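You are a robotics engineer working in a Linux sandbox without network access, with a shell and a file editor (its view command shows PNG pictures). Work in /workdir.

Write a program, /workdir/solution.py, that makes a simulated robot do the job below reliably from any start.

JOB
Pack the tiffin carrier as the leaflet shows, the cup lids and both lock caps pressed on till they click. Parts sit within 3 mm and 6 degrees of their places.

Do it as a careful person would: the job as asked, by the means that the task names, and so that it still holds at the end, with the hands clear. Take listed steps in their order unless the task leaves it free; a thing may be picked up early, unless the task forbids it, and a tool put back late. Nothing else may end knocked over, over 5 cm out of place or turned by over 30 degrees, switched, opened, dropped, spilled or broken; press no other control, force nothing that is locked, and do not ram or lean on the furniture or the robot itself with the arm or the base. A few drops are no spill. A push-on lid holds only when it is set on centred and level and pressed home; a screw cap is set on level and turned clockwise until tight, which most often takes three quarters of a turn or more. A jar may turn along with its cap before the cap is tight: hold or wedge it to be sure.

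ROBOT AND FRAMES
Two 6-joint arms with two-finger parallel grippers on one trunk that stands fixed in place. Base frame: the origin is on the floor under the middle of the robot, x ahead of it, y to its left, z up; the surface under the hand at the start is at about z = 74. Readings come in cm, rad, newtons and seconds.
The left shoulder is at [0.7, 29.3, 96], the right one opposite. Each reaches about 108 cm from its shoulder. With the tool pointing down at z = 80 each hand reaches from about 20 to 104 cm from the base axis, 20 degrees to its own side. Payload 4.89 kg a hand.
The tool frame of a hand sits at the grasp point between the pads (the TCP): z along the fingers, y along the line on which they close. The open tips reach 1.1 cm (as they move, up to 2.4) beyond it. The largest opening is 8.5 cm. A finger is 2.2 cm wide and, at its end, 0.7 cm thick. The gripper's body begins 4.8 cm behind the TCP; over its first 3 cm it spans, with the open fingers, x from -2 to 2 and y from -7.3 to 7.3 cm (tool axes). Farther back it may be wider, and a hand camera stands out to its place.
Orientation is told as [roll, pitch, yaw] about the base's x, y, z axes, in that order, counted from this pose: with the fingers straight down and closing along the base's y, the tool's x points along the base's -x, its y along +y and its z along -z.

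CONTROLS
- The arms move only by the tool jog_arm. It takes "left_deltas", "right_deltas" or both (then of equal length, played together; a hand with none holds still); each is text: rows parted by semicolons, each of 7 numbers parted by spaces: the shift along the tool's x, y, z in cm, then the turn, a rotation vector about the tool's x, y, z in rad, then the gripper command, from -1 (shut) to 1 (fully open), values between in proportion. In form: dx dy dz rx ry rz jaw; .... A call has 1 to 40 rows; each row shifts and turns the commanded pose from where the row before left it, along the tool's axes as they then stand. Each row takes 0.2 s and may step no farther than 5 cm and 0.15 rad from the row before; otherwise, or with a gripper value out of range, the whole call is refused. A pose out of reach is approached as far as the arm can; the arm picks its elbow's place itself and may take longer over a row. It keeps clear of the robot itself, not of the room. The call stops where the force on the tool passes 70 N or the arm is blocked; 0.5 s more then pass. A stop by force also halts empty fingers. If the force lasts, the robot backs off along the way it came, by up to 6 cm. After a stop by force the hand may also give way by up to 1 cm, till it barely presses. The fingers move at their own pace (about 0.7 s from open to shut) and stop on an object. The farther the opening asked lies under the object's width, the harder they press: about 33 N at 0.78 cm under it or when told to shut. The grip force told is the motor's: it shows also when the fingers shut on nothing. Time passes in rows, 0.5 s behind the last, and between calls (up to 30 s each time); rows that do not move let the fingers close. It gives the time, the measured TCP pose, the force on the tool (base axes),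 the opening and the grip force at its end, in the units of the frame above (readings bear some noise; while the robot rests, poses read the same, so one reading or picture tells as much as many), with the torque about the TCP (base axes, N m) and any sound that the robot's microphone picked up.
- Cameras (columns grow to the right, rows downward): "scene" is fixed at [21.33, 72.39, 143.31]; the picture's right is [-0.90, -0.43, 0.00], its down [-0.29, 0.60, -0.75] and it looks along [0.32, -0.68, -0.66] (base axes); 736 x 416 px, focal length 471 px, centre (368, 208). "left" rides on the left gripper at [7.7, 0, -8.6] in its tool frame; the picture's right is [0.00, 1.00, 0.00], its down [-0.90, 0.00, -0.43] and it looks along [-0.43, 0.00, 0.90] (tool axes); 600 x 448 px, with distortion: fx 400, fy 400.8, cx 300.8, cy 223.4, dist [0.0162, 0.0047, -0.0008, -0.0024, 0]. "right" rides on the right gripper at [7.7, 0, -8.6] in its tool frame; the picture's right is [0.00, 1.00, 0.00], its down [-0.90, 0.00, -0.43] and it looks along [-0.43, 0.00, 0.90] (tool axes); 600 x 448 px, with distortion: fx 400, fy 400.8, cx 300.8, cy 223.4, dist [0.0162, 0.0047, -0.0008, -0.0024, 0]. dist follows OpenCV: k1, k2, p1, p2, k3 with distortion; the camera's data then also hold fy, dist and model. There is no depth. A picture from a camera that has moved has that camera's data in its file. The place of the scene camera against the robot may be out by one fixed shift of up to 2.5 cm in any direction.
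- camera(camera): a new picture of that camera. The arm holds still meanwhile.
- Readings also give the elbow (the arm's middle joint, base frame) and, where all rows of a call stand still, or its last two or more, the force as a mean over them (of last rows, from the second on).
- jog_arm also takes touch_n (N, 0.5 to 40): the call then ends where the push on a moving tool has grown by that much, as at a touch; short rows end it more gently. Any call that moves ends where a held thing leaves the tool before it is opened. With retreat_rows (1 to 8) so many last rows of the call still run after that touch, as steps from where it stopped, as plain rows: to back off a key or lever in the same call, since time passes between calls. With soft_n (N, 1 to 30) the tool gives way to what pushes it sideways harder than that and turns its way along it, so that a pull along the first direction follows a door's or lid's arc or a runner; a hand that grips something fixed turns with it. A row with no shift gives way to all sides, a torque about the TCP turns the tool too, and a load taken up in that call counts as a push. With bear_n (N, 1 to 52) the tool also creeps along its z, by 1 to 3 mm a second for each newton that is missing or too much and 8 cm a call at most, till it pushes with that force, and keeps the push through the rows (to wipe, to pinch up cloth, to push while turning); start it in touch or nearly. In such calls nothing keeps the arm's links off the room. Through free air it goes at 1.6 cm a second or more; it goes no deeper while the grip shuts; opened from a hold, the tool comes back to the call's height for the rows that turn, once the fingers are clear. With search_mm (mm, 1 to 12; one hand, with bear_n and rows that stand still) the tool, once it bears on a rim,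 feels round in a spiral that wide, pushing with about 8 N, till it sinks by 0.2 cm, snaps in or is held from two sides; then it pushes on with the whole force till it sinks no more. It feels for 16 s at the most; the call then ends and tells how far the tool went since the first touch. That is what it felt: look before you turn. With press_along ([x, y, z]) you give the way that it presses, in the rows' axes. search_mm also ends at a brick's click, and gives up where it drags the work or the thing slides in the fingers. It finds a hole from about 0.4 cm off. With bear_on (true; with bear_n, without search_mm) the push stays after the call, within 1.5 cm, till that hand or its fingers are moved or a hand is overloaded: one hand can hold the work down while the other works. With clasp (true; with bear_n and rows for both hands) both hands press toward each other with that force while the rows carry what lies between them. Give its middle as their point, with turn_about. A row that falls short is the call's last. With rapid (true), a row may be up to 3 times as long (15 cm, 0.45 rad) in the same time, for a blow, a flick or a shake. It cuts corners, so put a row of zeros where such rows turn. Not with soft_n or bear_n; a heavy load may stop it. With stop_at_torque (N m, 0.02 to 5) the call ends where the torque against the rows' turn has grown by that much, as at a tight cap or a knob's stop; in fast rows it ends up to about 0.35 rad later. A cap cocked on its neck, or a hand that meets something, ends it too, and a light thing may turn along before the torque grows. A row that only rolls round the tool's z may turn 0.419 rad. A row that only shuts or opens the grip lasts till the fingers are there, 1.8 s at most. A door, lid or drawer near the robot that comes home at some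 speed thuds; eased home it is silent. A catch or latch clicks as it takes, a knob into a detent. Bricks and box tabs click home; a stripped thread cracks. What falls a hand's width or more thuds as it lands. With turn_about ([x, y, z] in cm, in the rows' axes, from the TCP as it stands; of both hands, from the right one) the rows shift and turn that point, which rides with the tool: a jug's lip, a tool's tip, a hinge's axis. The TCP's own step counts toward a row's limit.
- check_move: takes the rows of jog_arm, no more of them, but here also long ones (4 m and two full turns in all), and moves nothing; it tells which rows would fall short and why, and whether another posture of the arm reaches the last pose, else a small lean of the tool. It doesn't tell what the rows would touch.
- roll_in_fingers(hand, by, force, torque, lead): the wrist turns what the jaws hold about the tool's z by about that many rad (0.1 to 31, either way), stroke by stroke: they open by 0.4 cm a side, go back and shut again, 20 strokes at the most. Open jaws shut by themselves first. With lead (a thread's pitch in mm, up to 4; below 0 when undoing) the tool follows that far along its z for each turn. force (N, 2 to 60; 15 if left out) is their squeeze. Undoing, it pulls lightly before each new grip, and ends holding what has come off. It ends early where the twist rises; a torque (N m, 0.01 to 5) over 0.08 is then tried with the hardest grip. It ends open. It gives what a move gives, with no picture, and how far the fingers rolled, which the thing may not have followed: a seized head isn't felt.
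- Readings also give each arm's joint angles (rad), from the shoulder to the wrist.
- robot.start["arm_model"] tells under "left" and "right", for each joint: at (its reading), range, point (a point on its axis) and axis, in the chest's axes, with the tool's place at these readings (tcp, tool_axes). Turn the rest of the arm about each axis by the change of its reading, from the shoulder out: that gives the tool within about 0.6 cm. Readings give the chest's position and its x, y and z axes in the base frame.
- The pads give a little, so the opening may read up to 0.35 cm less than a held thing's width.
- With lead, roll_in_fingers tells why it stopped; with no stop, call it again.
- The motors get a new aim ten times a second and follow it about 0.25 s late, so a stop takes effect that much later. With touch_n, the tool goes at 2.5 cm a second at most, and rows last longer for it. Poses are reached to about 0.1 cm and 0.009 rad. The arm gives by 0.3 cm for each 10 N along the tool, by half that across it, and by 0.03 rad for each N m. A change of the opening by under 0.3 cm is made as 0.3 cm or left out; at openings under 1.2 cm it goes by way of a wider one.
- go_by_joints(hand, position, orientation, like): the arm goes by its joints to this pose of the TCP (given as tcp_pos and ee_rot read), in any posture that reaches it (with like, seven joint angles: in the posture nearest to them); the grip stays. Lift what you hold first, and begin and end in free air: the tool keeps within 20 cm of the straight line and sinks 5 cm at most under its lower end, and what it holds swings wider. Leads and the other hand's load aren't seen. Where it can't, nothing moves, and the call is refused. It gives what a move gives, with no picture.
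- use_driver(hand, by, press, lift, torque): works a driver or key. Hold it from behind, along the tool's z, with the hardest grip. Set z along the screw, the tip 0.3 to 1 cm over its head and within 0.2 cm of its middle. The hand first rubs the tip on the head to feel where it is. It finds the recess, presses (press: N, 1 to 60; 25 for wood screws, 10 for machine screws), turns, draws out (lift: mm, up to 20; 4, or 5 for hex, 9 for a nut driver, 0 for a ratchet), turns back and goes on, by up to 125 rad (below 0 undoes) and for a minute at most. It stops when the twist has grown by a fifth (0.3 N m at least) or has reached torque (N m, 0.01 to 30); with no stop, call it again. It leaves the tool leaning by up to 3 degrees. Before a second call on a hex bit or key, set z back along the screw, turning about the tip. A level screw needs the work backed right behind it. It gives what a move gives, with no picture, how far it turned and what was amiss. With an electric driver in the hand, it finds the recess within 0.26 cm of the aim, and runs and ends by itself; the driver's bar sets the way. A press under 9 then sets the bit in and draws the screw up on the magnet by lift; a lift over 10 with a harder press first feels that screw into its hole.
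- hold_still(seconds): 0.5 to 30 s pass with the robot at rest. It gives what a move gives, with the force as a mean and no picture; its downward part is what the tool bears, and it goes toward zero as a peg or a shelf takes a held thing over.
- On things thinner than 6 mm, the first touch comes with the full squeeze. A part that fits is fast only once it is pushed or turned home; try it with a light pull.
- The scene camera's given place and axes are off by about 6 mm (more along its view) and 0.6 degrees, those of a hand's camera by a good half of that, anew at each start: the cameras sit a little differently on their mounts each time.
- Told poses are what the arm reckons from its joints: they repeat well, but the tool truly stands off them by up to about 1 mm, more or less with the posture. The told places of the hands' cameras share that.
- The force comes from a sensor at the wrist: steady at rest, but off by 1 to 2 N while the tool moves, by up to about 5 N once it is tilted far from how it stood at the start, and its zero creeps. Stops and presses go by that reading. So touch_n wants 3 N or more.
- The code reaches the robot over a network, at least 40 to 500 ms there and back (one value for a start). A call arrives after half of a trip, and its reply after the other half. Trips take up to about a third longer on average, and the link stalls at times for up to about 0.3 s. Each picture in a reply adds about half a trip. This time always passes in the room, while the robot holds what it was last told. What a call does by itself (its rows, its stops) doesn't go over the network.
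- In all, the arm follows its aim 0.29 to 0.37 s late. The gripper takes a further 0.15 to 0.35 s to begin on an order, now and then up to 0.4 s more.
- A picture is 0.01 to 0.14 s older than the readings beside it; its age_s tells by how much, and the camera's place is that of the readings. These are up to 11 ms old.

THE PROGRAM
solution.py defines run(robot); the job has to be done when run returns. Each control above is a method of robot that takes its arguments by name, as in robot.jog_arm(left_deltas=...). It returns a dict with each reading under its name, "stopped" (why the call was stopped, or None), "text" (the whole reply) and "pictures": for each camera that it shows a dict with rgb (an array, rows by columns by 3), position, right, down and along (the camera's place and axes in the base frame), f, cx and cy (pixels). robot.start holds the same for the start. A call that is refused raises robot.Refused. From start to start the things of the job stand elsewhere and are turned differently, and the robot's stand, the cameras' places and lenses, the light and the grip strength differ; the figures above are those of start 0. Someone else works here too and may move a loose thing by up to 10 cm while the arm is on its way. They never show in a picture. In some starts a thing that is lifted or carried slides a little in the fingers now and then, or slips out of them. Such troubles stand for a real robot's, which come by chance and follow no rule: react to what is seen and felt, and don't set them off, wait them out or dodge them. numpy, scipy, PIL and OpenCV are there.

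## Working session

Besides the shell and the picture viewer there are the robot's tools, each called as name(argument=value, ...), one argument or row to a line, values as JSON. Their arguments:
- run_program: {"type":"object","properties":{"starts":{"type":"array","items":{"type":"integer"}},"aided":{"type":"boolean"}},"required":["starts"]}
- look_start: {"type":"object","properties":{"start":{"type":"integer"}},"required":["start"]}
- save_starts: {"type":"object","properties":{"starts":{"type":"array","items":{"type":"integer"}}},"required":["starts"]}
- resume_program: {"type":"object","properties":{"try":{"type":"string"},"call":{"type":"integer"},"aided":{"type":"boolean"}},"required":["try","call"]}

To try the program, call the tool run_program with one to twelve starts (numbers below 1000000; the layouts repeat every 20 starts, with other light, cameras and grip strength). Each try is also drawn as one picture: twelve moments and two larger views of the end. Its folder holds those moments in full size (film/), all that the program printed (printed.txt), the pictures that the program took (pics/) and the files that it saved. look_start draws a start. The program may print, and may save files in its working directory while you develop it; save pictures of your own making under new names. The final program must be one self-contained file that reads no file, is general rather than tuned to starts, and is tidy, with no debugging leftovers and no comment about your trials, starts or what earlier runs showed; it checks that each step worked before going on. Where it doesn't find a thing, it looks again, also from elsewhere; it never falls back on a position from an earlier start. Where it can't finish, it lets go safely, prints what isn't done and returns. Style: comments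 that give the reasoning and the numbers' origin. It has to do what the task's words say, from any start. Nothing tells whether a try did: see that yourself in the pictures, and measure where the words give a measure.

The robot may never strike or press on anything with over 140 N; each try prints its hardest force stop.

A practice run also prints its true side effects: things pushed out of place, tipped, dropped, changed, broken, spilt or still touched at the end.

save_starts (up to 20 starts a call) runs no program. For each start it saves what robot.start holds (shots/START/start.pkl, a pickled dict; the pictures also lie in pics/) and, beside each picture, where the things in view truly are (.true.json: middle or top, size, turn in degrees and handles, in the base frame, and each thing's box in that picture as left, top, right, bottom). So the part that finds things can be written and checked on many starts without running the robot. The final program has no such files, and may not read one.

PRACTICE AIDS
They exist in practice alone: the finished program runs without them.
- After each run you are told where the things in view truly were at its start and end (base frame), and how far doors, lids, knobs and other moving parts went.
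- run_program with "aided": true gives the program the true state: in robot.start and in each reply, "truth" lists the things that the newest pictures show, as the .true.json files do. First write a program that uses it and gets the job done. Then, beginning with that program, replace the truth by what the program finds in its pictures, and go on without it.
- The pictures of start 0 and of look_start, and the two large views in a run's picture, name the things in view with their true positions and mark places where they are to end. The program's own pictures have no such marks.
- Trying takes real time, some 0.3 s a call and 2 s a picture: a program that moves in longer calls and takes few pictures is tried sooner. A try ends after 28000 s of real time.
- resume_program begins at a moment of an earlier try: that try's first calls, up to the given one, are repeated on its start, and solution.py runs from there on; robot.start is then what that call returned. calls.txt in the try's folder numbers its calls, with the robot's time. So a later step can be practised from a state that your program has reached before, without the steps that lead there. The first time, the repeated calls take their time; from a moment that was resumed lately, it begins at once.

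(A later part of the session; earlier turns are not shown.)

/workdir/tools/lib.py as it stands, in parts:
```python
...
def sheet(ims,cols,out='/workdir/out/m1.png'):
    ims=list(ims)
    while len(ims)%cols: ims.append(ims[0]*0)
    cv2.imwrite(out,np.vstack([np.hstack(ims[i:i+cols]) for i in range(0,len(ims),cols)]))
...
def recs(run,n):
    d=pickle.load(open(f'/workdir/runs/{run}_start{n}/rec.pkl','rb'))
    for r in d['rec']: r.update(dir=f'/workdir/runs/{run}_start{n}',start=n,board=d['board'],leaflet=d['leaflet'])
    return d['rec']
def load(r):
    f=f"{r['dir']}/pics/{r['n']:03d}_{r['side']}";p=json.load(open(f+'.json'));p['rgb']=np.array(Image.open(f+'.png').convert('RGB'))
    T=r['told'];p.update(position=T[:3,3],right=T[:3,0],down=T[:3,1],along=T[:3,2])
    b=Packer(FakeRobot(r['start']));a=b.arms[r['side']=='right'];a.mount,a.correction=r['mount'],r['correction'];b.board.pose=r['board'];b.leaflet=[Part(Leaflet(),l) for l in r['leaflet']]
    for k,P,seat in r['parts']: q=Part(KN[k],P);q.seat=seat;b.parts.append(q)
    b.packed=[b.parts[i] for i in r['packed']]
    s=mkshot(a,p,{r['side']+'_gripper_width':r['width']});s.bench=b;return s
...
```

```bash
cd /workdir && cat dev/trace.py mk.sh lg.sh tools/lib.py; ls; ls tries 2>/dev/null | tail -20; ls tools
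```

```text
# ---- dev tail
import pickle,time,traceback
np.set_printoptions(suppress=True,precision=2,linewidth=200)
REC=[];LOGF=open('log.txt','w');STATE=dict(n=0,t=0,truth=[])
def log(*a): print(f"[{STATE['n']} {STATE['t']:.0f}s]",*a,file=LOGF,flush=True)
class Proxy:
    def __init__(s,r): s._r=r;s.start=r.start;s.Refused=r.Refused
    def __getattr__(s,name):
        f=getattr(s._r,name)
        def g(**k):
            STATE['n']+=1;r=f(**k);STATE['t']=r.get('t',STATE['t'])
            if name=='camera': STATE['truth']=r.get('truth') or [];STATE['cam']=STATE['n']
            side='left' if 'left_deltas' in k else 'right'
            if r.get('stopped') or r.get('heard') or 'bear_n' in k: log('   jog',{a:b for a,b in k.items() if a in('touch_n','bear_n')},str(r.get('stopped'))[:90],r.get('heard'),'tcp',r.get(side+'_tcp_pos'),'F',r.get(side+'_contact_force'),'w',r.get(side+'_gripper_width'))
            return r
        return g
TN={'frame':'frame','green tier':'green','cream tier':'cream','pink tier':'pink','dhal cup':'dhal','cup lid':'lid','roti parcel':'roti','vadai':'vadai','cover':'cover','handle':'handle','lock cap':'cap'}
def terr(kind,P):
    m=moved(P,kind.middle) if kind is not FRAME else moved(P,(0,0,9.45));c=[t for t in STATE['truth'] if TN[kind.name] in t['name']]
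    if not c: return ''
    t=min(c,key=lambda t:length(m-t['centre']));return f"err{m-t['centre']} tilt {tilt_of(P):.0f}/{t['tilt']}"+(f" dyaw {(yaw_of(P)-t['yaw']+45)%90-45:.1f}" if kind.spin==180 else '')
def vec(T): v=untwist(T);return f"{v[:3]}{np.round(np.degrees(v[3:]),1)}"
_shoot=Arm.shoot
def shoot(self):
    s=_shoot(self);b=STATE['b']
    REC.append(dict(n=STATE['cam'],side=self.side,told=s.told,mount=self.mount.copy(),correction=self.correction,width=self.reading('gripper_width'),load=self.load and self.load.kind.name,hold=self.hold,truth=STATE['truth'],
      parts=[(p.kind.name,p.pose,p.seat) for p in b.parts],packed=[b.parts.index(p) for p in b.packed],where=[f.name for f in traceback.extract_stack()][-6:-1]))
    return s
Arm.shoot=shoot
def wrap(cls,name,before=None,after=None):
    f=getattr(cls,name)
    def g(self,*a,**k):
        x=before(self,*a,**k) if before else None
        try: r=f(self,*a,**k)
        except Setback as e: log('  !',name,e);raise
        if after: after(self,r,x,*a,**k)
        return r
    setattr(cls,name,g)
_agree=agreement
def agreement(m,within=1.5): STATE['score']=_agree(m,within);STATE['share']=max(x.share_shown for x in m);return STATE['score']
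wrap(Packer,'attempt',lambda s,k,seat: log('ATTEMPT',k.name,seat[:3,3]))
wrap(Packer,'carry',lambda s,p: log(' carry',p.arm.side,f'cost {p.cost:.1f} g{p.grasp.cost:.1f} pick {p.pick.cost:.1f}/{p.pick.opening:.2f} put {p.put.cost:.1f}/{p.put.opening:.2f} lean {angle_between(p.pick.tool[:3,2],(0,0,-1)):.0f},{angle_between(p.put.tool[:3,2],(0,0,-1)):.0f}','to',(p.put.tool@inverse(p.grasp.tool))[:3,3]))
wrap(Packer,'pick',None,lambda s,r,x,p: log('  picked w',p.arm.reading('gripper_width'),'gf',p.arm.reading('gripper_force')))
wrap(Packer,'check_hold',lambda s,a:a.hold,lambda s,r,x,a: log('  hold',vec(pose(position=-(x@shift(*a.load.kind.middle))[:3,3])@a.hold@inverse(x)@pose(position=(x@shift(*a.load.kind.middle))[:3,3])),'sc %.2f'%_agree([Match(Shot0(r),a.load.kind,r.tool@a.hold,3)]),'was',terr(a.load.kind,r.tool@x),'now',terr(a.load.kind,r.tool@a.hold)))
def Shot0(s):
    import copy;c=copy.copy(s);c.load=None;return c
wrap(Packer,'fit_carrier',lambda s,*a:s.frame.pose,lambda s,r,x,*a: log('  carrier',r,'sc %.2f shown %.2f'%(STATE['score'],STATE['share']),'d',s.frame.pose[:3,3]-x[:3,3],'%.1f'%(yaw_of(s.frame.pose)-yaw_of(x)),terr(FRAME,s.frame.pose)))
wrap(Packer,'measure',None,lambda s,r,x,p,shots: log('  measure',p.kind.name,None if r is None else f'{moved(r,p.kind.middle)} sc {_agree([Match(q,p.kind,r,3) for q in shots]):.2f} tilt {tilt_of(r):.0f} '+terr(p.kind,r)))
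wrap(Packer,'sits',None,lambda s,r,x,p,seat: log('  sits',r,moved(inverse(s.frame.pose),p.middle)-moved(seat,p.kind.middle)))
wrap(Arm,'feel_to',None,lambda s,r,x,*a: r and log('   left %.2f'%r))
wrap(Packer,'search',lambda s,k,*a: s.missing(k) and log(' search',k.name))
for _n in('press','put_down','find_carrier','plan_relay'): wrap(Packer,_n,lambda s,*a,_n=_n: log(' ',_n))
_init=Packer.__init__
def init(self,robot): STATE['b']=self;_init(self,robot)
Packer.__init__=init
_run=run
def run(robot):
    t0=time.time()
    try: _run(Proxy(robot))
    finally:
        b=STATE['b'];pickle.dump(dict(rec=REC,board=b.board.pose,leaflet=[l.pose for l in b.leaflet]),open('rec.pkl','wb'));log('real',round(time.time()-t0))
#!/bin/sh
cd /workdir; cat src/*.py $1 > solution.py; python -c "compile(open('solution.py').read(),'s','exec')"; python -m pyflakes solution.py 2>/dev/null | head
#!/bin/sh
# lg.sh run start from to
awk -v a=$3 -v b=$4 '{n=substr($1,2)+0} n>=a && n<=b' /workdir/runs/$1_start$2/log.txt | sed -e 's/the force on the tool changed by as much as was asked; the *c* *o*/touch /' -e "s/jog {'touch_n': 4.0} stopped in //" -e 's/ hand)//' -e 's/  */ /g' -e 's/\[ /[/g' -e 's/ \]/]/g' -e 's/ None tcp/ tcp/' -e 's/the commanded pose is now the measured one//' | cut -c1-${5:-170}
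import sys,glob,pickle,time,os
import numpy as np, cv2
np.set_printoptions(suppress=True,precision=2,linewidth=200)
for _f in sorted(glob.glob('/workdir/src/*.py')): exec(compile(open(_f).read(),_f,'exec'))
class FakeRobot:
    def __init__(s,n): s.start=pickle.load(open(f'/workdir/shots/{n%20}/start.pkl','rb'))
def mkshot(arm,picture,reply):
    arm.reply=reply;arm.aim=told_camera(picture)@inverse(arm.mount);s=Shot(picture,arm);s.rgb=picture['rgb'];return s
def survey_of(n):
    f=glob.glob(f'/workdir/runs/01[01]_start{n}/survey.pkl')[0];r=FakeRobot(n);arms={h:Arm(r,h) for h in('left','right')}
    return arms,[mkshot(arms[d['side']],d['picture'],d['reply']) for d in pickle.load(open(f,'rb'))]
def draw(shot,kind,place,S=450,reach=3,half=None,text=''):
    m=Match(shot,kind,place,reach);uv=shot.project(m.points) if len(m.points) else shot.project(moved(place,kind.body))
    c=(uv.min(0)+uv.max(0))/2;h=half or (uv.max(0)-uv.min(0)).max()/2+10;k=S/2/h
    M=np.array([[k,0,S/2-k*c[0]],[0,k,S/2-k*c[1]]]);im=cv2.warpAffine(shot.rgb[:,:,::-1],M,(S,S),flags=cv2.INTER_CUBIC)
    for p,f,o in zip(uv,m.found,m.offset): cv2.circle(im,tuple(np.round((M@[*p,1])*16).astype(int)),24,(255,255,0) if f and abs(o)<1.5 else (0,0,255),-1,cv2.LINE_AA,4)
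    cv2.putText(im,f'{text} {kind.name} {agreement([m]):.2f}',(3,14),0,.5,(0,255,255));return im
def sheet(ims,cols,out='/workdir/out/m1.png'):
    ims=list(ims)
    while len(ims)%cols: ims.append(ims[0]*0)
    cv2.imwrite(out,np.vstack([np.hstack(ims[i:i+cols]) for i in range(0,len(ims),cols)]))
TN={'frame':'frame','green tier':'green','cream tier':'cream','pink tier':'pink','dhal cup':'dhal','cup lid':'lid','roti parcel':'roti','vadai':'vadai','cover':'cover','handle':'handle','lock cap':'cap'}
_he=pickle.load(open('/workdir/out/he2.pkl','rb'));_r0=FakeRobot(0);ARMS0={h:Arm(_r0,h) for h in('left','right')}
for _h in ARMS0:
    ARMS0[_h].correction=twist(_he[_h]);ARMS0[_h].mount=pose(Rotation.from_euler('ZXY',[90,-25.52,0],degrees=True).as_matrix(),[7.71,0,-8.58])
def old(f):
    f=glob.glob(f'/workdir/runs/00*_start0/{f}.pkl')[-1];d=pickle.load(open(f,'rb'))
    h=d.get('hand') or ('left' if any(k in f for k in ('cream','green','cups','roti')) else 'right')
    return mkshot(ARMS0[h],d,d.get('reply') if 'hand' in d else {h+'_gripper_width':8.53})
def looks_of(n,run='012'):
    d=pickle.load(open(glob.glob(f'/workdir/runs/{run}_start{n}/looks.pkl')[0],'rb'));r=FakeRobot(n);arms={h:Arm(r,h) for h in('left','right')}
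    for h,(m,c) in d['arms'].items(): arms[h].mount,arms[h].correction=m,c
    K={k.name:k for k in KINDS}
    for l in d['looks']:
        l['kind']=K[l['kind']];l['truth']=[t for s in l['shots'] for t in (s['truth'] or [])];l['shots']=[mkshot(arms[s['side']],s['picture'],s['reply']) for s in l['shots']]
    return d
import json
from PIL import Image
KN={k.name:k for k in KINDS}
def recs(run,n):
    d=pickle.load(open(f'/workdir/runs/{run}_start{n}/rec.pkl','rb'))
    for r in d['rec']: r.update(dir=f'/workdir/runs/{run}_start{n}',start=n,board=d['board'],leaflet=d['leaflet'])
    return d['rec']
def load(r):
    f=f"{r['dir']}/pics/{r['n']:03d}_{r['side']}";p=json.load(open(f+'.json'));p['rgb']=np.array(Image.open(f+'.png').convert('RGB'))
    T=r['told'];p.update(position=T[:3,3],right=T[:3,0],down=T[:3,1],along=T[:3,2])
    b=Packer(FakeRobot(r['start']));a=b.arms[r['side']=='right'];a.mount,a.correction=r['mount'],r['correction'];b.board.pose=r['board'];b.leaflet=[Part(Leaflet(),l) for l in r['leaflet']]
    for k,P,seat in r['parts']: q=Part(KN[k],P);q.seat=seat;b.parts.append(q)
    b.packed=[b.parts[i] for i in r['packed']]
    s=mkshot(a,p,{r['side']+'_gripper_width':r['width']});s.bench=b;return s
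def overlay(shot,items,reach=3,text=''):
    im=shot.rgb[:,:,::-1].copy();t=text
    for kind,place in items:
        m=Match(shot,kind,place,reach);t+=f' {agreement([m]):.2f}'
        if len(m.points):
            for p,f,o in zip(shot.project(m.points),m.found,m.offset): cv2.circle(im,tuple(np.round(p*16).astype(int)),24,(255,255,0) if f and abs(o)<1.5 else (0,0,255),-1,cv2.LINE_AA,4)
    cv2.putText(im,t,(3,18),0,.6,(0,255,255),2);return im
dev
lg.sh
mk.sh
out
pics
runs
shots
solution.py
src
start0
tools
ba.py
chk.py
colstat.py
crop.py
dump.py
e1.py
e2.py
e3.py
e4.py
e5.py
e6.py
e7.py
e8.py
explib.py
g1.py
g2.py
g3.py
g4.py
lib.py
mont.py
mosaic.py
plan_view.py
t1.py
t2.py
t3.py
t4.py
t5.py
t6.py
t7.py
t_detect.py
t_map.py
t_plan.py
t_plan2.py
vis0.py
```

```bash
cd /workdir && ls runs; ls runs/013_start0 runs/013_start0/pics | head -30; head -20 runs/013_start0/calls.txt; cat tools/t7.py; df -h . | tail -1
```

```text
002_start0
003_start0
004_start0
005_start0
006_start0
007_start0
008_start0
009_start0
010_start1
010_start2
010_start3
010_start4
011_start11
011_start13
011_start16
011_start17
011_start19
011_start5
011_start8
011_start9
012_start0
012_start13
012_start2
012_start3
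012_start5
012_start8
013_start0
013_start1
013_start13
013_start2
013_start5
013_start8
runs/013_start0:
calls.txt
film
film.png
log.txt
pics
printed.txt
rec.pkl
solution.py

runs/013_start0/pics:
000_left.json
000_left.png
000_right.json
000_right.png
000_scene.json
000_scene.png
004_left.json
004_left.png
006_left.json
006_left.png
009_left.json
009_left.png
011_left.json
011_left.png
014_left.json
014_left.png
016_left.json
016_left.png
020_right.json
1 2.9 s jog_arm
2 5.0 s jog_arm
3 5.1 s camera
4 8.2 s jog_arm
5 8.3 s camera
6 11.3 s jog_arm
7 11.4 s camera
8 14.1 s jog_arm
9 14.2 s camera
10 17.2 s jog_arm
11 17.3 s camera
12 20.3 s jog_arm
13 20.4 s camera
14 25.0 s jog_arm
15 29.1 s jog_arm
16 29.3 s camera
17 32.3 s jog_arm
18 32.4 s camera
19 35.4 s jog_arm
20 35.5 s camera
exec(open('/workdir/tools/lib.py').read())
ims=[]
for n in (8,13,5,2):
    for r in recs('013',n):
        if r['load']=='vadai' and os.path.exists(f"{r['dir']}/pics/{r['n']:03d}_{r['side']}.png") and len(ims)<6 and 'hover' in r['where']:
            s=load(r);ims.append(overlay(s,[(KN[r['load']],s.tool@r['hold'])] if r['load'] else [],text=f"{n} {r['n']}"))
print(len(ims));sheet(ims,3)
/dev/vda        252G  2.6G   79G   4% /
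```

```bash
cd /workdir && python - <<'E'
import re
s=open('tools/lib.py').read()
s=s.replace("""    for r in d['rec']: r.update(dir=f'/workdir/runs/{run}_start{n}',start=n,board=d['board'],leaflet=d['leaflet'])
""","""    fs=sorted((f[:-5] for f in glob.glob(f'/workdir/runs/{run}_start{n}/pics/*.json') if 'true' not in f and not os.path.basename(f).startswith('000_')),key=lambda f:int(os.path.basename(f).split('_')[0]))
    if len(fs)!=len(d['rec']): print('pics',len(fs),'recs',len(d['rec']))
    for r,f in zip(d['rec'],fs+[None]*999): r.update(file=f,dir=f'/workdir/runs/{run}_start{n}',start=n,board=d['board'],leaflet=d['leaflet'])
""")
s=s.replace("""f=f"{r['dir']}/pics/{r['n']:03d}_{r['side']}";""","f=r['file'];")
open('tools/lib.py','w').write(s)
E
python - <<'E'
exec(open('/workdir/tools/lib.py').read())
for n in (0,1,2,5,8,13):
    R=recs('013',n); print(n,len(R),[ (r['n'],os.path.basename(r['file'] or '')) for r in R[::40]])
E
ls runs/013_start0/pics | wc -l; grep -c camera runs/013_start0/calls.txt
```

```text
0 143 [(3, '004_left'), (108, '134_left'), (261, '302_left'), (403, '453_right')]
1 178 [(3, '004_left'), (114, '143_left'), (282, '326_left'), (431, '483_right'), (552, '609_right')]
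2 177 [(3, '004_left'), (109, '136_right'), (286, '328_right'), (453, '504_left'), (580, '636_right')]
5 228 [(3, '004_left'), (109, '137_left'), (272, '315_left'), (446, '498_left'), (582, '639_right'), (721, '782_right')]
8 148 [(3, '003_left'), (105, '131_left'), (258, '299_right'), (399, '448_right')]
13 129 [(3, '004_left'), (106, '132_left'), (262, '303_left'), (393, '441_left')]
292
143
```

```bash
cd /workdir && ./lg.sh 013 13 290 420 200; cat runs/013_start13/printed.txt | cut -c1-200 | tail -12
```

```text
[291 698s] carrier True sc 0.87 shown 1.00 d [-0.07 -0.11 0.03] 0.0 err[0.1 -0.06 -0.] tilt 1/0 dyaw -0.3
[295 706s] measure pink tier [83.46 -13.03 77.6] sc 0.90 tilt 0 err[-0.04 -0.03 0.] tilt 0/0 dyaw 0.0
[295 706s] carry right cost 0.6 g0.0 pick 0.1/2.64 put 0.5/2.64 lean 0,1 to [73.69 5.44 85.65]
[302 723s] picked w 0.44 gf 41.2
[304 731s] hold [-0.03 0.02 0.21][-0.4 -0.3 -0.1] sc 0.82 was err[0.12 -0.09 0.04] tilt 1/0 dyaw -0.3 now err[0.11 -0.06 -0.17] tilt 0/0 dyaw -0.2
[304 731s] carrier True sc 0.64 shown 0.37 d [0.05 0. 0.] -0.1 err[0.15 -0.05 -0.] tilt 1/0 dyaw -0.4
[306 739s] row 24 (right: touch tcp [66.95, 5.53, 90.61] F [0.3, -1.2, -2.0] w 0.44
[306 739s] left 0.37
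[313 751s] measure pink tier [73.66 5.35 88.33] sc 0.92 tilt 0 err[-0.04 -0.05 0.03] tilt 0/0 dyaw -0.4
[313 751s] sits True [-0.1 0.04 0.09]
[313 751s] ATTEMPT vadai [-2.61 -2.61 11.2]
[317 762s] measure vadai [70.11 -22.99 76.17] sc 0.91 tilt 0 err[0.01 -0.09 0.07] tilt 0/0
[317 762s] carry right cost 4.1 g1.0 pick 0.1/5.55 put 3.1/5.55 lean 12,13 to [76.1 2.75 86.54]
[324 779s] picked w 3.81 gf 2.0
[326 786s] hold [-0.76 0.03 1.18][-0.2 -18.4 -0.1] sc 0.90 was err[-0.13 0.05 0.12] tilt 1/1 now err[0.6 -0.65 -0.85] tilt 19/1
[326 786s] carrier True sc 0.90 shown 0.75 d [0.16 -0.01 -0.] 0.2 err[0.09 -0.13 -0.] tilt 1/0 dyaw -0.3
[328 789s] hold [0.01 -0. 0.02][0. 0.1 0.] sc 0.95 was err[0.4 -0.37 -1.07] tilt 1/18 now err[0.4 -0.36 -1.08] tilt 1/18
[328 789s] carrier True sc 0.91 shown 0.82 d [-0.02 0.03 -0.] -0.2 err[0.07 -0.1 -0.] tilt 1/0 dyaw -0.4
[330 791s] hold [-0. 0. 0.][-0. -0.1 -0.] sc 0.94 was err[0.4 -0.46 -1.11] tilt 1/18 now err[0.4 -0.46 -1.11] tilt 1/18
[330 791s] carrier True sc 0.93 shown 0.78 d [-0.03 -0.02 -0.] 0.1 err[0.05 -0.12 -0.] tilt 1/0 dyaw -0.3
[339 810s] measure vadai [76.05 2.93 87.23] sc 0.84 tilt 0 err[-0.05 -0.07 -0.07] tilt 0/0
[339 810s] carrier True sc 0.77 shown 0.86 d [0.06 0.04 0.09] 0.2 err[0.11 -0.08 0.08] tilt 1/0 dyaw -0.1
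[339 810s] sits True [0.12 0.22 -0.14]
[339 810s] ATTEMPT vadai [-2.61 2.61 11.2]
[343 821s] measure vadai [62. -24.12 76.08] sc 0.92 tilt 0 err[0. -0.02 -0.02] tilt 0/0
[343 821s] carry right cost 4.6 g1.0 pick 0.3/5.55 put 3.2/5.55 lean 12,12 to [71.07 2.82 86.55]
[352 840s] ! pick the fingers did not get hold of the vadai
[352 840s] ! carry the fingers did not get hold of the vadai
[352 840s] ! attempt the fingers did not get hold of the vadai
[352 840s] ATTEMPT vadai [-2.61 2.61 11.2]
[356 848s] measure vadai [61.98 -24.09 76.02] sc 0.79 tilt 32 err[-0.02 -0.09 -0.08] tilt 32/0
[356 848s] carry right cost 6.8 g1.0 pick 2.6/5.55 put 3.2/5.55 lean 20,12 to [71.07 2.82 86.55]
[359 854s] ! pick the vadai is no longer under the hand
[359 854s] ! carry the vadai is no longer under the hand
[359 854s] ! attempt the vadai is no longer under the hand
[359 854s] ATTEMPT vadai [-2.61 2.61 11.2]
[363 868s] measure vadai [69.98 -8.13 76.07] sc 0.92 tilt 0 err[-0.02 -0.03 -0.03] tilt 0/0
[363 868s] carry right cost 5.1 g1.0 pick 0.8/5.55 put 3.2/5.55 lean 12,12 to [71.07 2.82 86.55]
[370 887s] picked w 3.81 gf 2.1
[372 896s] hold [-0.47 -0.02 0.65][0. -9.9 0.] sc 0.70 was err[-0.07 -0.06 -0.03] tilt 1/1 now err[0.18 0.16 -0.76] tilt 11/1
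[372 896s] carrier True sc 0.91 shown 0.53 d [-0. -0.08 -0.] -0.4 err[0.1 -0.16 0.08] tilt 1/0 dyaw -0.5
[374 899s] hold [0.05 -0. 0.01][0. 0. 0.] sc 0.62 was err[0.12 0.08 -0.82] tilt 2/8 now err[0.09 0.04 -0.82] tilt 2/8
[374 899s] carrier True sc 0.95 shown 0.44 d [0.01 0.02 -0.] -0.0 err[0.12 -0.15 0.08] tilt 1/0 dyaw -0.5
[376 900s] hold [0.01 -0. -0.][0. -0.1 0.] sc 0.63 was err[0.1 0.03 -0.86] tilt 1/9 now err[0.09 0.02 -0.86] tilt 2/9
[376 900s] carrier True sc 0.95 shown 0.44 d [0.01 -0.01 -0.] -0.0 err[0.12 -0.15 0.08] tilt 1/0 dyaw -0.5
[378 902s] hold [0. -0. -0.01][0. -0.1 0.] sc 0.60 was err[0.12 0.02 -0.78] tilt 1/9 now err[0.12 0.02 -0.77] tilt 1/9
[378 902s] carrier True sc 0.93 shown 0.44 d [-0. -0.02 -0.] 0.0 err[0.12 -0.17 0.08] tilt 1/0 dyaw -0.5
[387 920s] measure vadai [70.84 2.61 87.26] sc 0.87 tilt 0 err[-0.06 -0.09 -0.04] tilt 0/0
[387 920s] carrier True sc 0.83 shown 0.84 d [-0. 0.03 -0.05] 0.4 err[0.12 -0.15 0.03] tilt 1/0 dyaw -0.1
[387 920s] sits False [-0.14 0.23 0.01]
[387 920s] ! attempt the vadai does not sit right
[387 920s] ATTEMPT vadai [-2.61 2.61 11.2]
[393 948s] measure vadai [70.84 2.71 87.22] sc 0.86 tilt 0 err[-0.06 0.01 -0.08] tilt 0/0
[393 948s] carrier True sc 0.89 shown 0.54 d [0.01 0.12 -0.] 0.0 err[0.13 -0.03 0.03] tilt 1/0 dyaw -0.1
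[393 948s] sits False [-0.16 0.24 -0.03]
[393 948s] plan_relay
[393 948s] ! plan_relay no hand can bring the vadai to its place
[393 948s] ! attempt no hand can bring the vadai to its place
[393 948s] ATTEMPT vadai [-2.61 2.61 11.2]
[397 977s] measure vadai [70.85 2.7 87.25] sc 0.85 tilt 0 err[-0.05 -0. -0.05] tilt 0/0
[397 977s] carrier True sc 0.84 shown 0.59 d [0.04 -0.01 0.05] -0.3 err[0.17 -0.04 0.08] tilt 1/0 dyaw -0.4
[397 977s] sits False [-0.18 0.26 -0.05]
[397 977s] plan_relay
[397 977s] ! plan_relay no hand can bring the vadai to its place
[397 977s] ! attempt no hand can bring the vadai to its place
[397 977s] ATTEMPT vadai [-2.61 2.61 11.2]
[401 1010s] measure vadai [70.84 2.7 87.24] sc 0.88 tilt 0 err[-0.06 -0. -0.06] tilt 0/0
[401 1010s] carrier True sc 0.88 shown 0.60 d [-0.02 -0. -0.02] 0.1 err[0.15 -0.04 0.07] tilt 1/0 dyaw -0.3
[401 1010s] sits False [-0.17 0.25 -0.05]
[401 1010s] plan_relay
[401 1010s] ! plan_relay no hand can bring the vadai to its place
[401 1010s] ! attempt no hand can bring the vadai to its place
[401 1010s] ATTEMPT vadai [-2.61 2.61 11.2]
[405 1040s] measure vadai [70.85 2.7 87.24] sc 0.86 tilt 0 err[-0.05 -0. -0.06] tilt 0/0
[405 1040s] carrier True sc 0.85 shown 0.59 d [0.02 0. 0.] -0.1 err[0.17 -0.04 0.07] tilt 1/0 dyaw -0.4
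[405 1040s] sits False [-0.18 0.25 -0.04]
[405 1040s] plan_relay
[405 1040s] ! plan_relay no hand can bring the vadai to its place
[405 1040s] ! attempt no hand can bring the vadai to its place
[405 1040s] ATTEMPT vadai [-2.61 2.61 11.2]
[409 1072s] measure vadai [70.86 2.71 87.29] sc 0.82 tilt 0 err[-0.04 0.01 -0.01] tilt 0/0
[409 1072s] carrier True sc 0.82 shown 0.60 d [0. 0.02 0.03] 0.0 err[0.17 -0.02 0.1] tilt 1/0 dyaw -0.4
[409 1072s] sits False [-0.18 0.25 -0.02]
[409 1072s] plan_relay
[409 1072s] ! plan_relay no hand can bring the vadai to its place
[409 1072s] ! attempt no hand can bring the vadai to its place
[410 1105s] real 1467
Trying again: the fingers did not get hold of the vadai.
Trying again: the vadai is no longer under the hand.
Trying again: the vadai does not sit right.
Trying again: no hand can bring the vadai to its place.
Trying again: no hand can bring the vadai to its place.
Trying again: no hand can bring the vadai to its place.
Trying again: no hand can bring the vadai to its place.
Trying again: no hand can bring the vadai to its place.
Giving up: the vadai could not be packed. Not packed: vadai, vadai, vadai, cover, handle, lock cap, lock cap.
```

```bash
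cd /workdir && sed -n '340,358p' runs/013_start13/calls.txt; cat > tools/t8.py <<'E'
exec(open('/workdir/tools/lib.py').read())
run,n=sys.argv[1],int(sys.argv[2]);a,b=int(sys.argv[3]),int(sys.argv[4])
ims=[]
for r in recs(run,n):
    if a<=r['n']<=b:
        s=load(r);im=s.rgb[:,:,::-1].copy();cv2.putText(im,f"{r['n']} {r['where'][-2:]}",(3,18),0,.6,(0,255,255),2);ims.append(im)
        print(r['n'],r['side'],r['width'],s.tool[:3,3],[(t['name'],np.round(t['centre'],2),t['tilt']) for t in r['truth'] if len(sys.argv)>5 and sys.argv[5] in t['name']])
sheet(ims[:9],3)
E
python tools/t8.py 013 13 340 360 vadai
```

```text
340 817.4 s jog_arm
341 817.6 s camera
342 820.6 s jog_arm
343 820.8 s camera
344 823.1 s jog_arm
345 827.5 s jog_arm
346 827.8 s camera
347 829.3 s jog_arm
348 832.8 s jog_arm
349 834.4 s jog_arm
350 835.8 s jog_arm
351 837.7 s jog_arm
352 839.9 s jog_arm
353 844.7 s jog_arm
354 844.9 s camera
355 847.9 s jog_arm
356 848.1 s camera
357 850.1 s jog_arm
358 854.0 s jog_arm
341 right 8.47 [ 61.35 -28.48  82.11] [('vadai fritter', array([76.1,  3. , 87.3]), 0), ('vadai fritter', array([70. , -8.1, 76.1]), 0), ('vadai fritter', array([58.7, 13.8, 75.7]), 42), ('vadai fritter', array([ 62. , -24.1,  76.1]), 0)]
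343 right 8.47 [ 62.01 -24.38  83.59] [('vadai fritter', array([76.1,  3. , 87.3]), 0), ('vadai fritter', array([70. , -8.1, 76.1]), 0), ('vadai fritter', array([58.7, 13.8, 75.7]), 42), ('vadai fritter', array([ 62. , -24.1,  76.1]), 0)]
346 right 5.61 [ 62.47 -24.15  82.74] [('vadai fritter', array([76.1,  3. , 87.3]), 0), ('vadai fritter', array([70. , -8.1, 76.1]), 0), ('vadai fritter', array([58.7, 13.8, 75.7]), 42), ('vadai fritter', array([ 62. , -24.1,  76.1]), 0)]
354 right 8.51 [ 66.37 -24.19  82.27] [('vadai fritter', array([76.1,  3. , 87.3]), 0), ('vadai fritter', array([70. , -8.1, 76.1]), 0), ('vadai fritter', array([58.7, 13.8, 75.7]), 42), ('vadai fritter', array([ 62. , -24. ,  76.1]), 0)]
356 right 8.51 [ 62.22 -24.1   83.72] [('vadai fritter', array([76.1,  3. , 87.3]), 0), ('vadai fritter', array([70. , -8.1, 76.1]), 0), ('vadai fritter', array([58.7, 13.8, 75.7]), 42), ('vadai fritter', array([ 62. , -24. ,  76.1]), 0)]
359 right 5.52 [ 62.16 -23.57  82.71] [('vadai fritter', array([76.1,  3. , 87.3]), 0), ('vadai fritter', array([70. , -8.1, 76.1]), 0), ('vadai fritter', array([58.7, 13.8, 75.7]), 42), ('vadai fritter', array([ 62. , -24. ,  76.1]), 0)]
```

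View /workdir/out/m1.png

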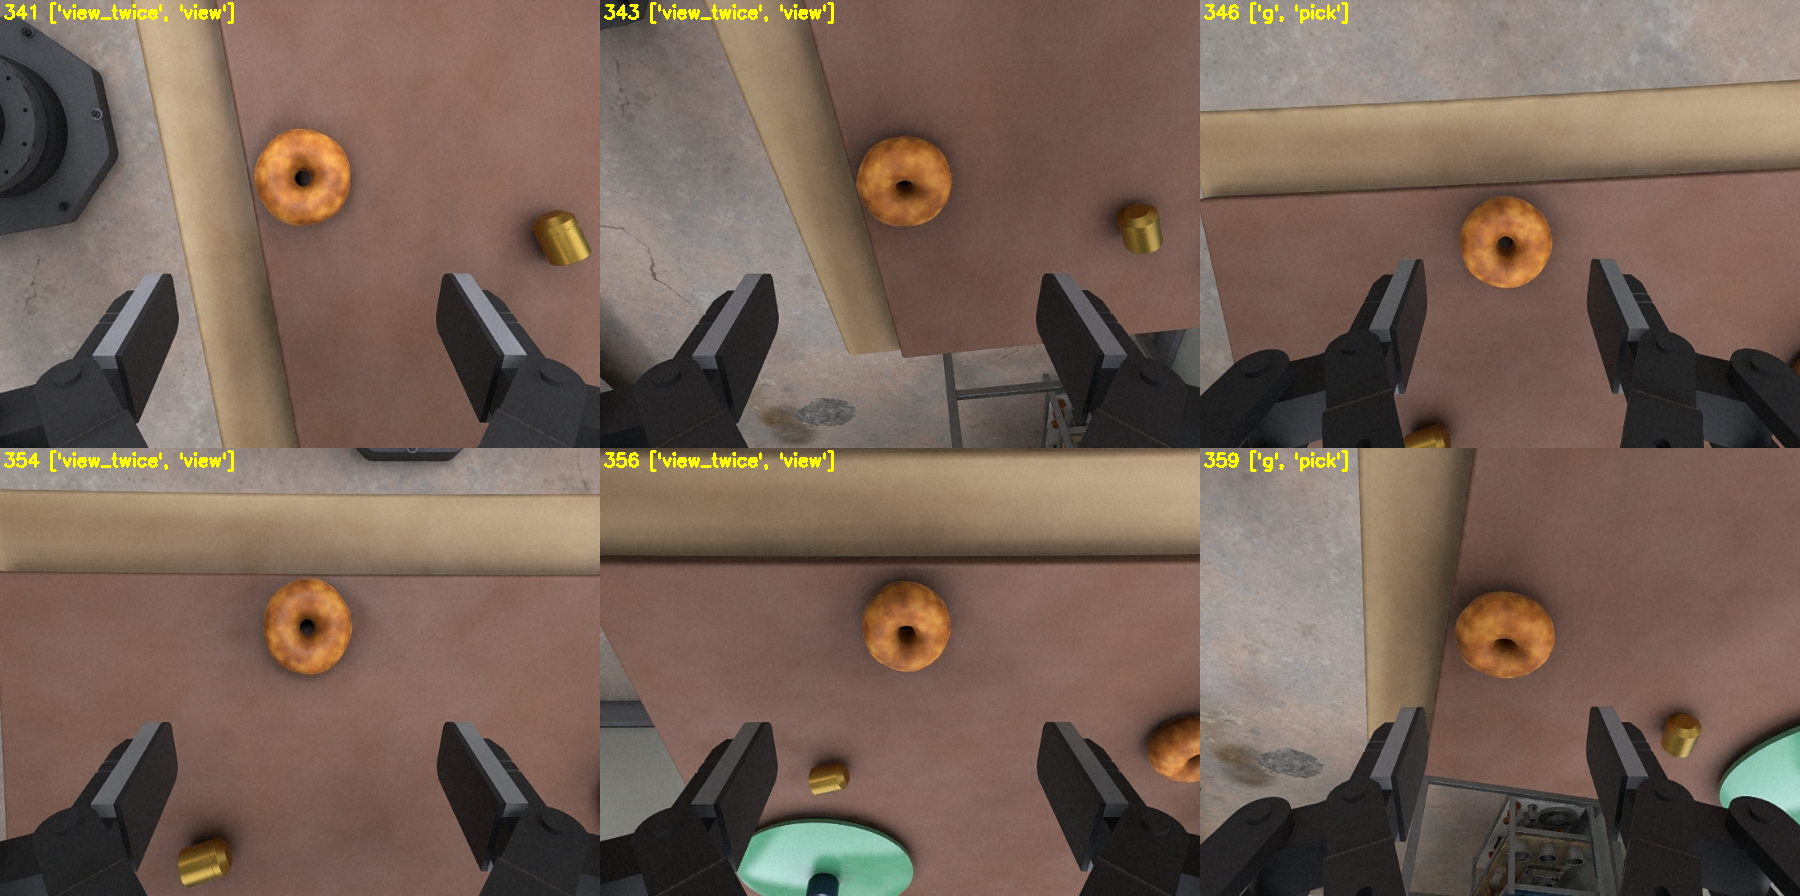

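```bash
cd /workdir && cp solution.py out/sol_013.py && cat > solution.py <<'E'
def run(robot):
    def show(tag,r): print(tag,round(r['t'],1),r['right_gripper_width'],r['right_gripper_force'],r['right_tcp_pos'],r['right_contact_force'],r.get('stopped'),r.get('heard'))
    def g(*ws): return robot.jog_arm(right_deltas='; '.join(f'0 0 0 0 0 0 {2*w/8.53-1:.5f}' for w in ws))
    show('start',robot.start)
    r=g(3.75);show('3.75',r);print(r['text'][:600])
    show('hold',robot.hold_still(seconds=1))
    out=[]
    for i in range(25):
        a=g(5.55);b=g(3.75);out.append((a['right_gripper_width'],b['right_gripper_width'],b['right_gripper_force']))
    print(out)
    out=[]
    for i in range(12):
        a=g(5.55);c=g(4.4);b=g(3.8);out.append((c['right_gripper_width'],b['right_gripper_width'],b['right_gripper_force']))
    print(out)
E
```

```text
(no output)
```

resume_program(
  try="013_start13",
  call=348,
)

```text
start 13: the program ran to its end; ended at 959 s after 88 calls; force stops 0; side effects: tf vadai3 broken; tf vadai3 is still touched; picture: runs/014_start13/film.png
truly, at the start (base frame, cm): tiffin frame middle [79.5, 5.5, 84.4], turned -90.0 degrees; green tiffin tier middle [83.5, 41.0, 77.6], turned 0.0 degrees; cream tiffin tier middle [83.5, 24.0, 77.6], turned 0.0 degrees; pink tiffin tier middle [83.5, -13.0, 77.6], turned 0.0 degrees; dhal cup middle [70.5, 45.0, 76.5], turned -90.0 degrees; dhal cup middle [71.8, 54.9, 75.5], turned 47.0 degrees; roti parcel middle [57.6, 26.2, 76.1], turned 92.0 degrees; roti parcel middle [70.7, 24.0, 76.6], turned -90.0 degrees; vadai fritter middle [70.1, -22.9, 76.1], turned -86.0 degrees; vadai fritter middle [70.0, -8.1, 76.1], turned 65.0 degrees; vadai fritter middle [58.7, 13.8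, 75.7], turned -92.0 degrees; vadai fritter middle [62.0, -24.1, 76.1], turned -74.0 degrees; tiffin cover middle [84.5, -30.3, 76.6], turned -90.0 degrees; tiffin handle middle [64.5, 5.5, 78.8], turned -90.0 degrees; orange cup lid middle [63.2, 51.8, 75.3], turned 97.0 degrees; orange cup lid middle [63.4, 40.5, 75.8], turned 0.0 degrees
truly, at the end (base frame, cm): tiffin frame middle [73.6, 5.5, 84.4], turned -90.0 degrees; green tiffin tier middle [73.8, 5.4, 78.9], turned -90.0 degrees; cream tiffin tier middle [73.8, 5.5, 83.6], turned -90.0 degrees; pink tiffin tier middle [73.7, 5.4, 88.3], turned 90.0 degrees; dhal cup middle [77.1, 5.4, 78.3], turned -109.0 degrees; roti parcel middle [71.3, 5.6, 83.1], turned 91.0 degrees; roti parcel middle [76.4, 5.5, 83.1], turned -90.0 degrees; vadai fritter middle [76.1, 3.0, 87.3], turned -127.0 degrees; vadai fritter middle [58.7, 13.8, 75.7], turned -92.0 degrees; vadai fritter middle [62.0, -24.0, 76.1], turned -76.0 degrees; tiffin cover middle [84.5, -30.3, 76.6], turned -90.0 degrees; tiffin handle middle [64.5, 5.5, 78.8], turned -90.0 degrees; orange cup lid middle [77.1, 5.4, 79.6], turned -14.0 degrees; brass lock cap middle [60.3, -3.1, 75.8], turned 110.0 degrees; brown work board middle [76.5, 5.5, 75.1], turned -90.0 degrees
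start 832.8 5.61 0.1 [62.47, -24.07, 77.73] [-0.2, -1.4, -0.6] None None
3.75 834.2 3.61 20.4 [62.48, -24.07, 77.78] [-0.6, -1.5, 3.2] None None
t: 834.2
left_tcp_pos: [39.9, 51.93, 110.1]
left_ee_rot: [0.005, -0.005, 0.0]
left_contact_force: [-0.5, 0.0, -0.4]
left_mean force: [-0.37, 0.12, -0.5]
left_ft_torque: [0.01, -0.09, -0.01]
left_gripper_width: 8.47
left_gripper_force: 0.0
left_joint angles: [-0.674, -0.403, 0.0, 1.995, 1.599, 1.573, -0.672]
left_elbow: [-6.62, 31.09, 135.11]
right_tcp_pos: [62.48, -24.07, 77.78]
right_ee_rot: [0.006, 0.211, -0.037]
right_contact_force: [-0.6, -1.5, 3.2]
right_mean force: [-0.35, -1.45, 0.36]
right_ft_torque: [0.22, 0.03, -0.02]
right_gripper_width: 3.61
right_gripper_force: 20.4
right_joint an
hold 835.9 3.81 1.0 [62.49, -24.07, 77.69] [0.0, -1.5, -0.6] None None
[(5.52, 3.72, 1.4), (5.52, 3.76, 1.4), (5.57, 3.76, 1.0), (5.57, 3.81, 0.8), (5.61, 3.81, 0.6), (5.52, 3.76, 1.0), (5.52, 3.76, 0.6), (5.57, 3.81, 0.4), (5.57, 3.81, 0.6), (5.61, 3.85, 1.4), (5.52, 3.76, 0.6), (5.57, 3.76, 0.2), (5.57, 3.76, 0.7), (5.57, 3.81, 0.2), (5.57, 3.81, 0.2), (5.61, 3.81, 0.5), (5.61, 3.81, 0.1), (5.52, 3.72, 0.6), (5.52, 3.76, 0.7), (5.57, 3.76, 0.8), (5.57, 3.81, 0.9), (5.57, 3.81, 0.6), (5.61, 3.85, 0.6), (5.52, 3.76, 0.6), (5.52, 3.76, 1.0)]
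[(4.36, 3.81, 0.9), (4.36, 3.81, 1.0), (4.4, 3.85, 0.6), (4.4, 3.85, 0.6), (4.44, 3.85, 0.3), (4.44, 3.76, 0.9), (4.36, 3.81, 1.1), (4.4, 3.81, 0.6), (4.4, 3.85, 0.6), (4.44, 3.85, 1.0), (4.44, 3.85, 0.4), (4.44, 3.76, 0.8)]
```

```bash
cd /workdir && cat > solution.py <<'E'
def run(robot):
    def g(*ws): 
        r=robot.jog_arm(right_deltas='; '.join(f'0 0 0 0 0 0 {2*w/8.53-1:.5f}' for w in ws));return (r['right_gripper_width'],r['right_gripper_force'])
    for w in (4.25,4.15,4.05,4.0,3.95,3.9,3.85,3.8,3.75):
        out=[]
        for i in range(8):
            g(5.55);out.append(g(w))
        r=robot.hold_still(seconds=1)
        print(w,' '.join(f'{a}/{b}' for a,b in out),'|',r['right_gripper_width'],r['right_gripper_force'])
E
```

```text
(no output)
```

resume_program(
  try="013_start13",
  call=348,
)

```text
start 13: the program ran to its end; ended at 1055 s after 153 calls; force stops 0; side effects: tf vadai3 is still touched; picture: runs/015_start13/film.png
truly, at the start (base frame, cm): tiffin frame middle [79.5, 5.5, 84.4], turned -90.0 degrees; green tiffin tier middle [83.5, 41.0, 77.6], turned 0.0 degrees; cream tiffin tier middle [83.5, 24.0, 77.6], turned 0.0 degrees; pink tiffin tier middle [83.5, -13.0, 77.6], turned 0.0 degrees; dhal cup middle [70.5, 45.0, 76.5], turned -90.0 degrees; dhal cup middle [71.8, 54.9, 75.5], turned 47.0 degrees; roti parcel middle [57.6, 26.2, 76.1], turned 92.0 degrees; roti parcel middle [70.7, 24.0, 76.6], turned -90.0 degrees; vadai fritter middle [70.1, -22.9, 76.1], turned -86.0 degrees; vadai fritter middle [70.0, -8.1, 76.1], turned 65.0 degrees; vadai fritter middle [58.7, 13.8, 75.7], turned -92.0 degrees; vadai fritter middle [62.0, -24.1, 76.1], turned -74.0 degrees; tiffin cover middle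 [84.5, -30.3, 76.6], turned -90.0 degrees; tiffin handle middle [64.5, 5.5, 78.8], turned -90.0 degrees; orange cup lid middle [63.2, 51.8, 75.3], turned 97.0 degrees; orange cup lid middle [63.4, 40.5, 75.8], turned 0.0 degrees
truly, at the end (base frame, cm): tiffin frame middle [73.6, 5.5, 84.4], turned -90.0 degrees; green tiffin tier middle [73.8, 5.4, 78.9], turned -90.0 degrees; cream tiffin tier middle [73.8, 5.5, 83.6], turned -90.0 degrees; pink tiffin tier middle [73.7, 5.4, 88.3], turned 90.0 degrees; vadai fritter middle [76.1, 3.0, 87.3], turned -127.0 degrees; vadai fritter middle [58.7, 13.8, 75.7], turned -92.0 degrees; vadai fritter middle [61.8, -24.0, 76.1], turned -79.0 degrees; tiffin cover middle [84.5, -30.3, 76.6], turned -90.0 degrees; tiffin handle middle [64.5, 5.5, 78.8], turned -90.0 degrees; brass lock cap middle [60.3, -3.1, 75.8], turned 110.0 degrees; brown work board middle [76.5, 5.5, 75.1], turned -90.0 degrees
4.25 4.29/0.1 4.29/0.1 4.29/0.1 4.29/0.0 4.29/0.0 4.29/0.0 4.29/0.0 4.29/0.1 | 4.29 0.1
4.15 4.2/0.0 4.2/0.1 4.2/0.1 4.2/0.1 4.2/0.0 4.2/0.1 4.2/0.1 4.2/0.1 | 4.2 0.0
4.05 4.11/0.9 4.05/0.2 4.05/0.8 4.07/1.1 4.07/1.0 4.11/0.6 4.11/0.6 4.05/0.8 | 4.05 0.8
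4.0 3.85/2.3 3.87/1.2 4.0/1.0 4.0/0.4 4.05/1.0 4.0/0.0 4.05/1.1 4.07/0.4 | 4.07 0.8
3.95 4.0/0.7 3.81/2.1 3.81/1.7 4.0/0.3 3.92/0.9 3.96/0.9 3.96/1.1 4.0/0.3 | 4.0 1.0
3.9 3.92/1.2 3.23/13.2 3.87/0.8 3.92/0.5 3.92/0.9 3.96/1.1 3.87/0.8 3.92/1.3 | 3.92 1.1
3.85 3.85/1.0 3.87/0.7 3.87/1.0 3.92/0.7 3.85/0.9 3.85/0.6 3.87/0.7 3.92/1.1 | 3.92 1.2
3.8 3.63/1.9 3.63/1.5 3.67/1.9 3.81/1.0 3.85/1.6 3.67/1.8 3.81/1.5 3.85/0.9 | 3.85 1.2
3.75 3.76/1.1 3.81/0.8 3.63/3.1 3.76/1.1 3.81/1.1 3.61/2.7 3.67/1.3 4.73/0.1 | 3.81 1.5
```

```bash
cd /workdir && for n in 0 1 2 5 8 13; do echo "== $n"; grep -n -E "left the tool|slipped" runs/013_start$n/log.txt | grep -v -E "! (carry|attempt)" | sed -e 's/  */ /g' | cut -c1-210; grep picked runs/013_start$n/log.txt | awk '{printf "%s/%s ", $5,$7}'; echo; done
```

```text
== 0
0.44/30.4 4.97/17.0 4.97/17.3 5.8/19.5 5.72/18.8 0.44/30.3 4.0/19.7 4.0/18.8 0.44/30.4 0.44/31.0 0.44/30.3 0.44/30.3 0.44/30.4 0.44/29.7 0.44/30.2 0.44/30.9 
== 1
260:[511 1329s] jog {} stopped in row 14 (right hand): the held thing left the tool; the commanded pose is now th thud tcp [73.9, -25.26, 102.69] F [0.9, -0.1, 0.5] w 0.0
0.45/29.3 4.95/17.1 4.95/17.5 4.95/17.2 4.95/18.7 4.95/18.6 5.67/18.4 5.75/20.8 0.45/29.6 4.0/18.8 4.0/18.6 0.45/29.7 0.45/29.3 0.45/29.5 0.45/28.6 0.45/29.2 0.45/28.8 0.45/29.2 
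== 2
45:[158 408s] jog {} stopped in row 10 (right hand): the held thing left the tool; the commanded pose is now th None tcp [70.57, -32.58, 83.62] F [0.1, 0.4, -0.5] w 4.6
46:[158 408s] ! pick the dhal cup slipped out of the fingers
205:[428 1031s] jog {} stopped in row 8 (left hand): the held thing left the tool; the commanded pose is now the thud tcp [88.0, 15.87, 101.59] F [1.0, -0.5, 0.5] w 0.0
0.45/28.4 4.92/17.7 4.95/18.1 4.95/17.9 4.95/18.0 4.95/17.9 4.95/18.8 5.67/18.0 5.72/18.7 5.8/18.1 0.45/28.2 0.45/28.5 4.0/17.7 4.0/17.9 0.45/28.0 3.85/2.5 3.75/3.7 3.85/2.3 
== 5
378:[711 1821s] jog {} stopped in row 1 (right hand): the held thing left the tool; the commanded pose is now the None tcp [61.7, -12.58, 78.06] F [-0.3, -0.3, 0.1] w 3.74
379:[711 1821s] ! pick the vadai slipped out of the fingers
0.43/31.3 4.97/18.7 4.97/17.5 5.72/19.0 5.69/20.1 0.43/30.6 0.43/30.9 0.43/30.9 0.43/31.3 0.43/31.3 0.43/31.5 4.0/19.7 4.0/19.7 0.43/30.7 0.43/31.2 0.43/31.4 0.43/31.1 0.43/31.3 0.43/31.8 0.43/31.3 3.82/1.9 3.82/1.3 3.82/1.8 
== 8
143:[344 823s] jog {} stopped in row 30 (right hand): the held thing left the tool; the commanded pose is now th None tcp [77.25, -11.86, 96.35] F [-0.6, -1.2, -0.2] w 3.85
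170:[388 937s] jog {} stopped in row 1 (right hand): the held thing left the tool; the commanded pose is now the None tcp [81.32, -7.59, 89.36] F [-0.6, -1.1, 0.9] w 3.85
180:[411 993s] jog {} stopped in row 4 (right hand): the held thing left the tool; the commanded pose is now the None tcp [81.68, -7.3, 96.64] F [-0.7, -0.9, -0.4] w 3.8
0.44/27.0 4.97/18.9 4.97/18.3 5.77/19.1 5.72/17.3 0.44/25.8 4.0/17.3 4.0/16.9 0.44/26.4 3.85/1.5 3.85/1.9 3.8/1.9 3.85/1.3 3.8/2.6 3.8/1.9 
== 13
0.44/40.9 4.95/16.5 4.95/17.7 5.72/16.8 5.81/21.1 0.44/40.7 4.0/16.5 4.0/16.9 0.44/41.2 3.81/2.0 3.81/2.1 
```

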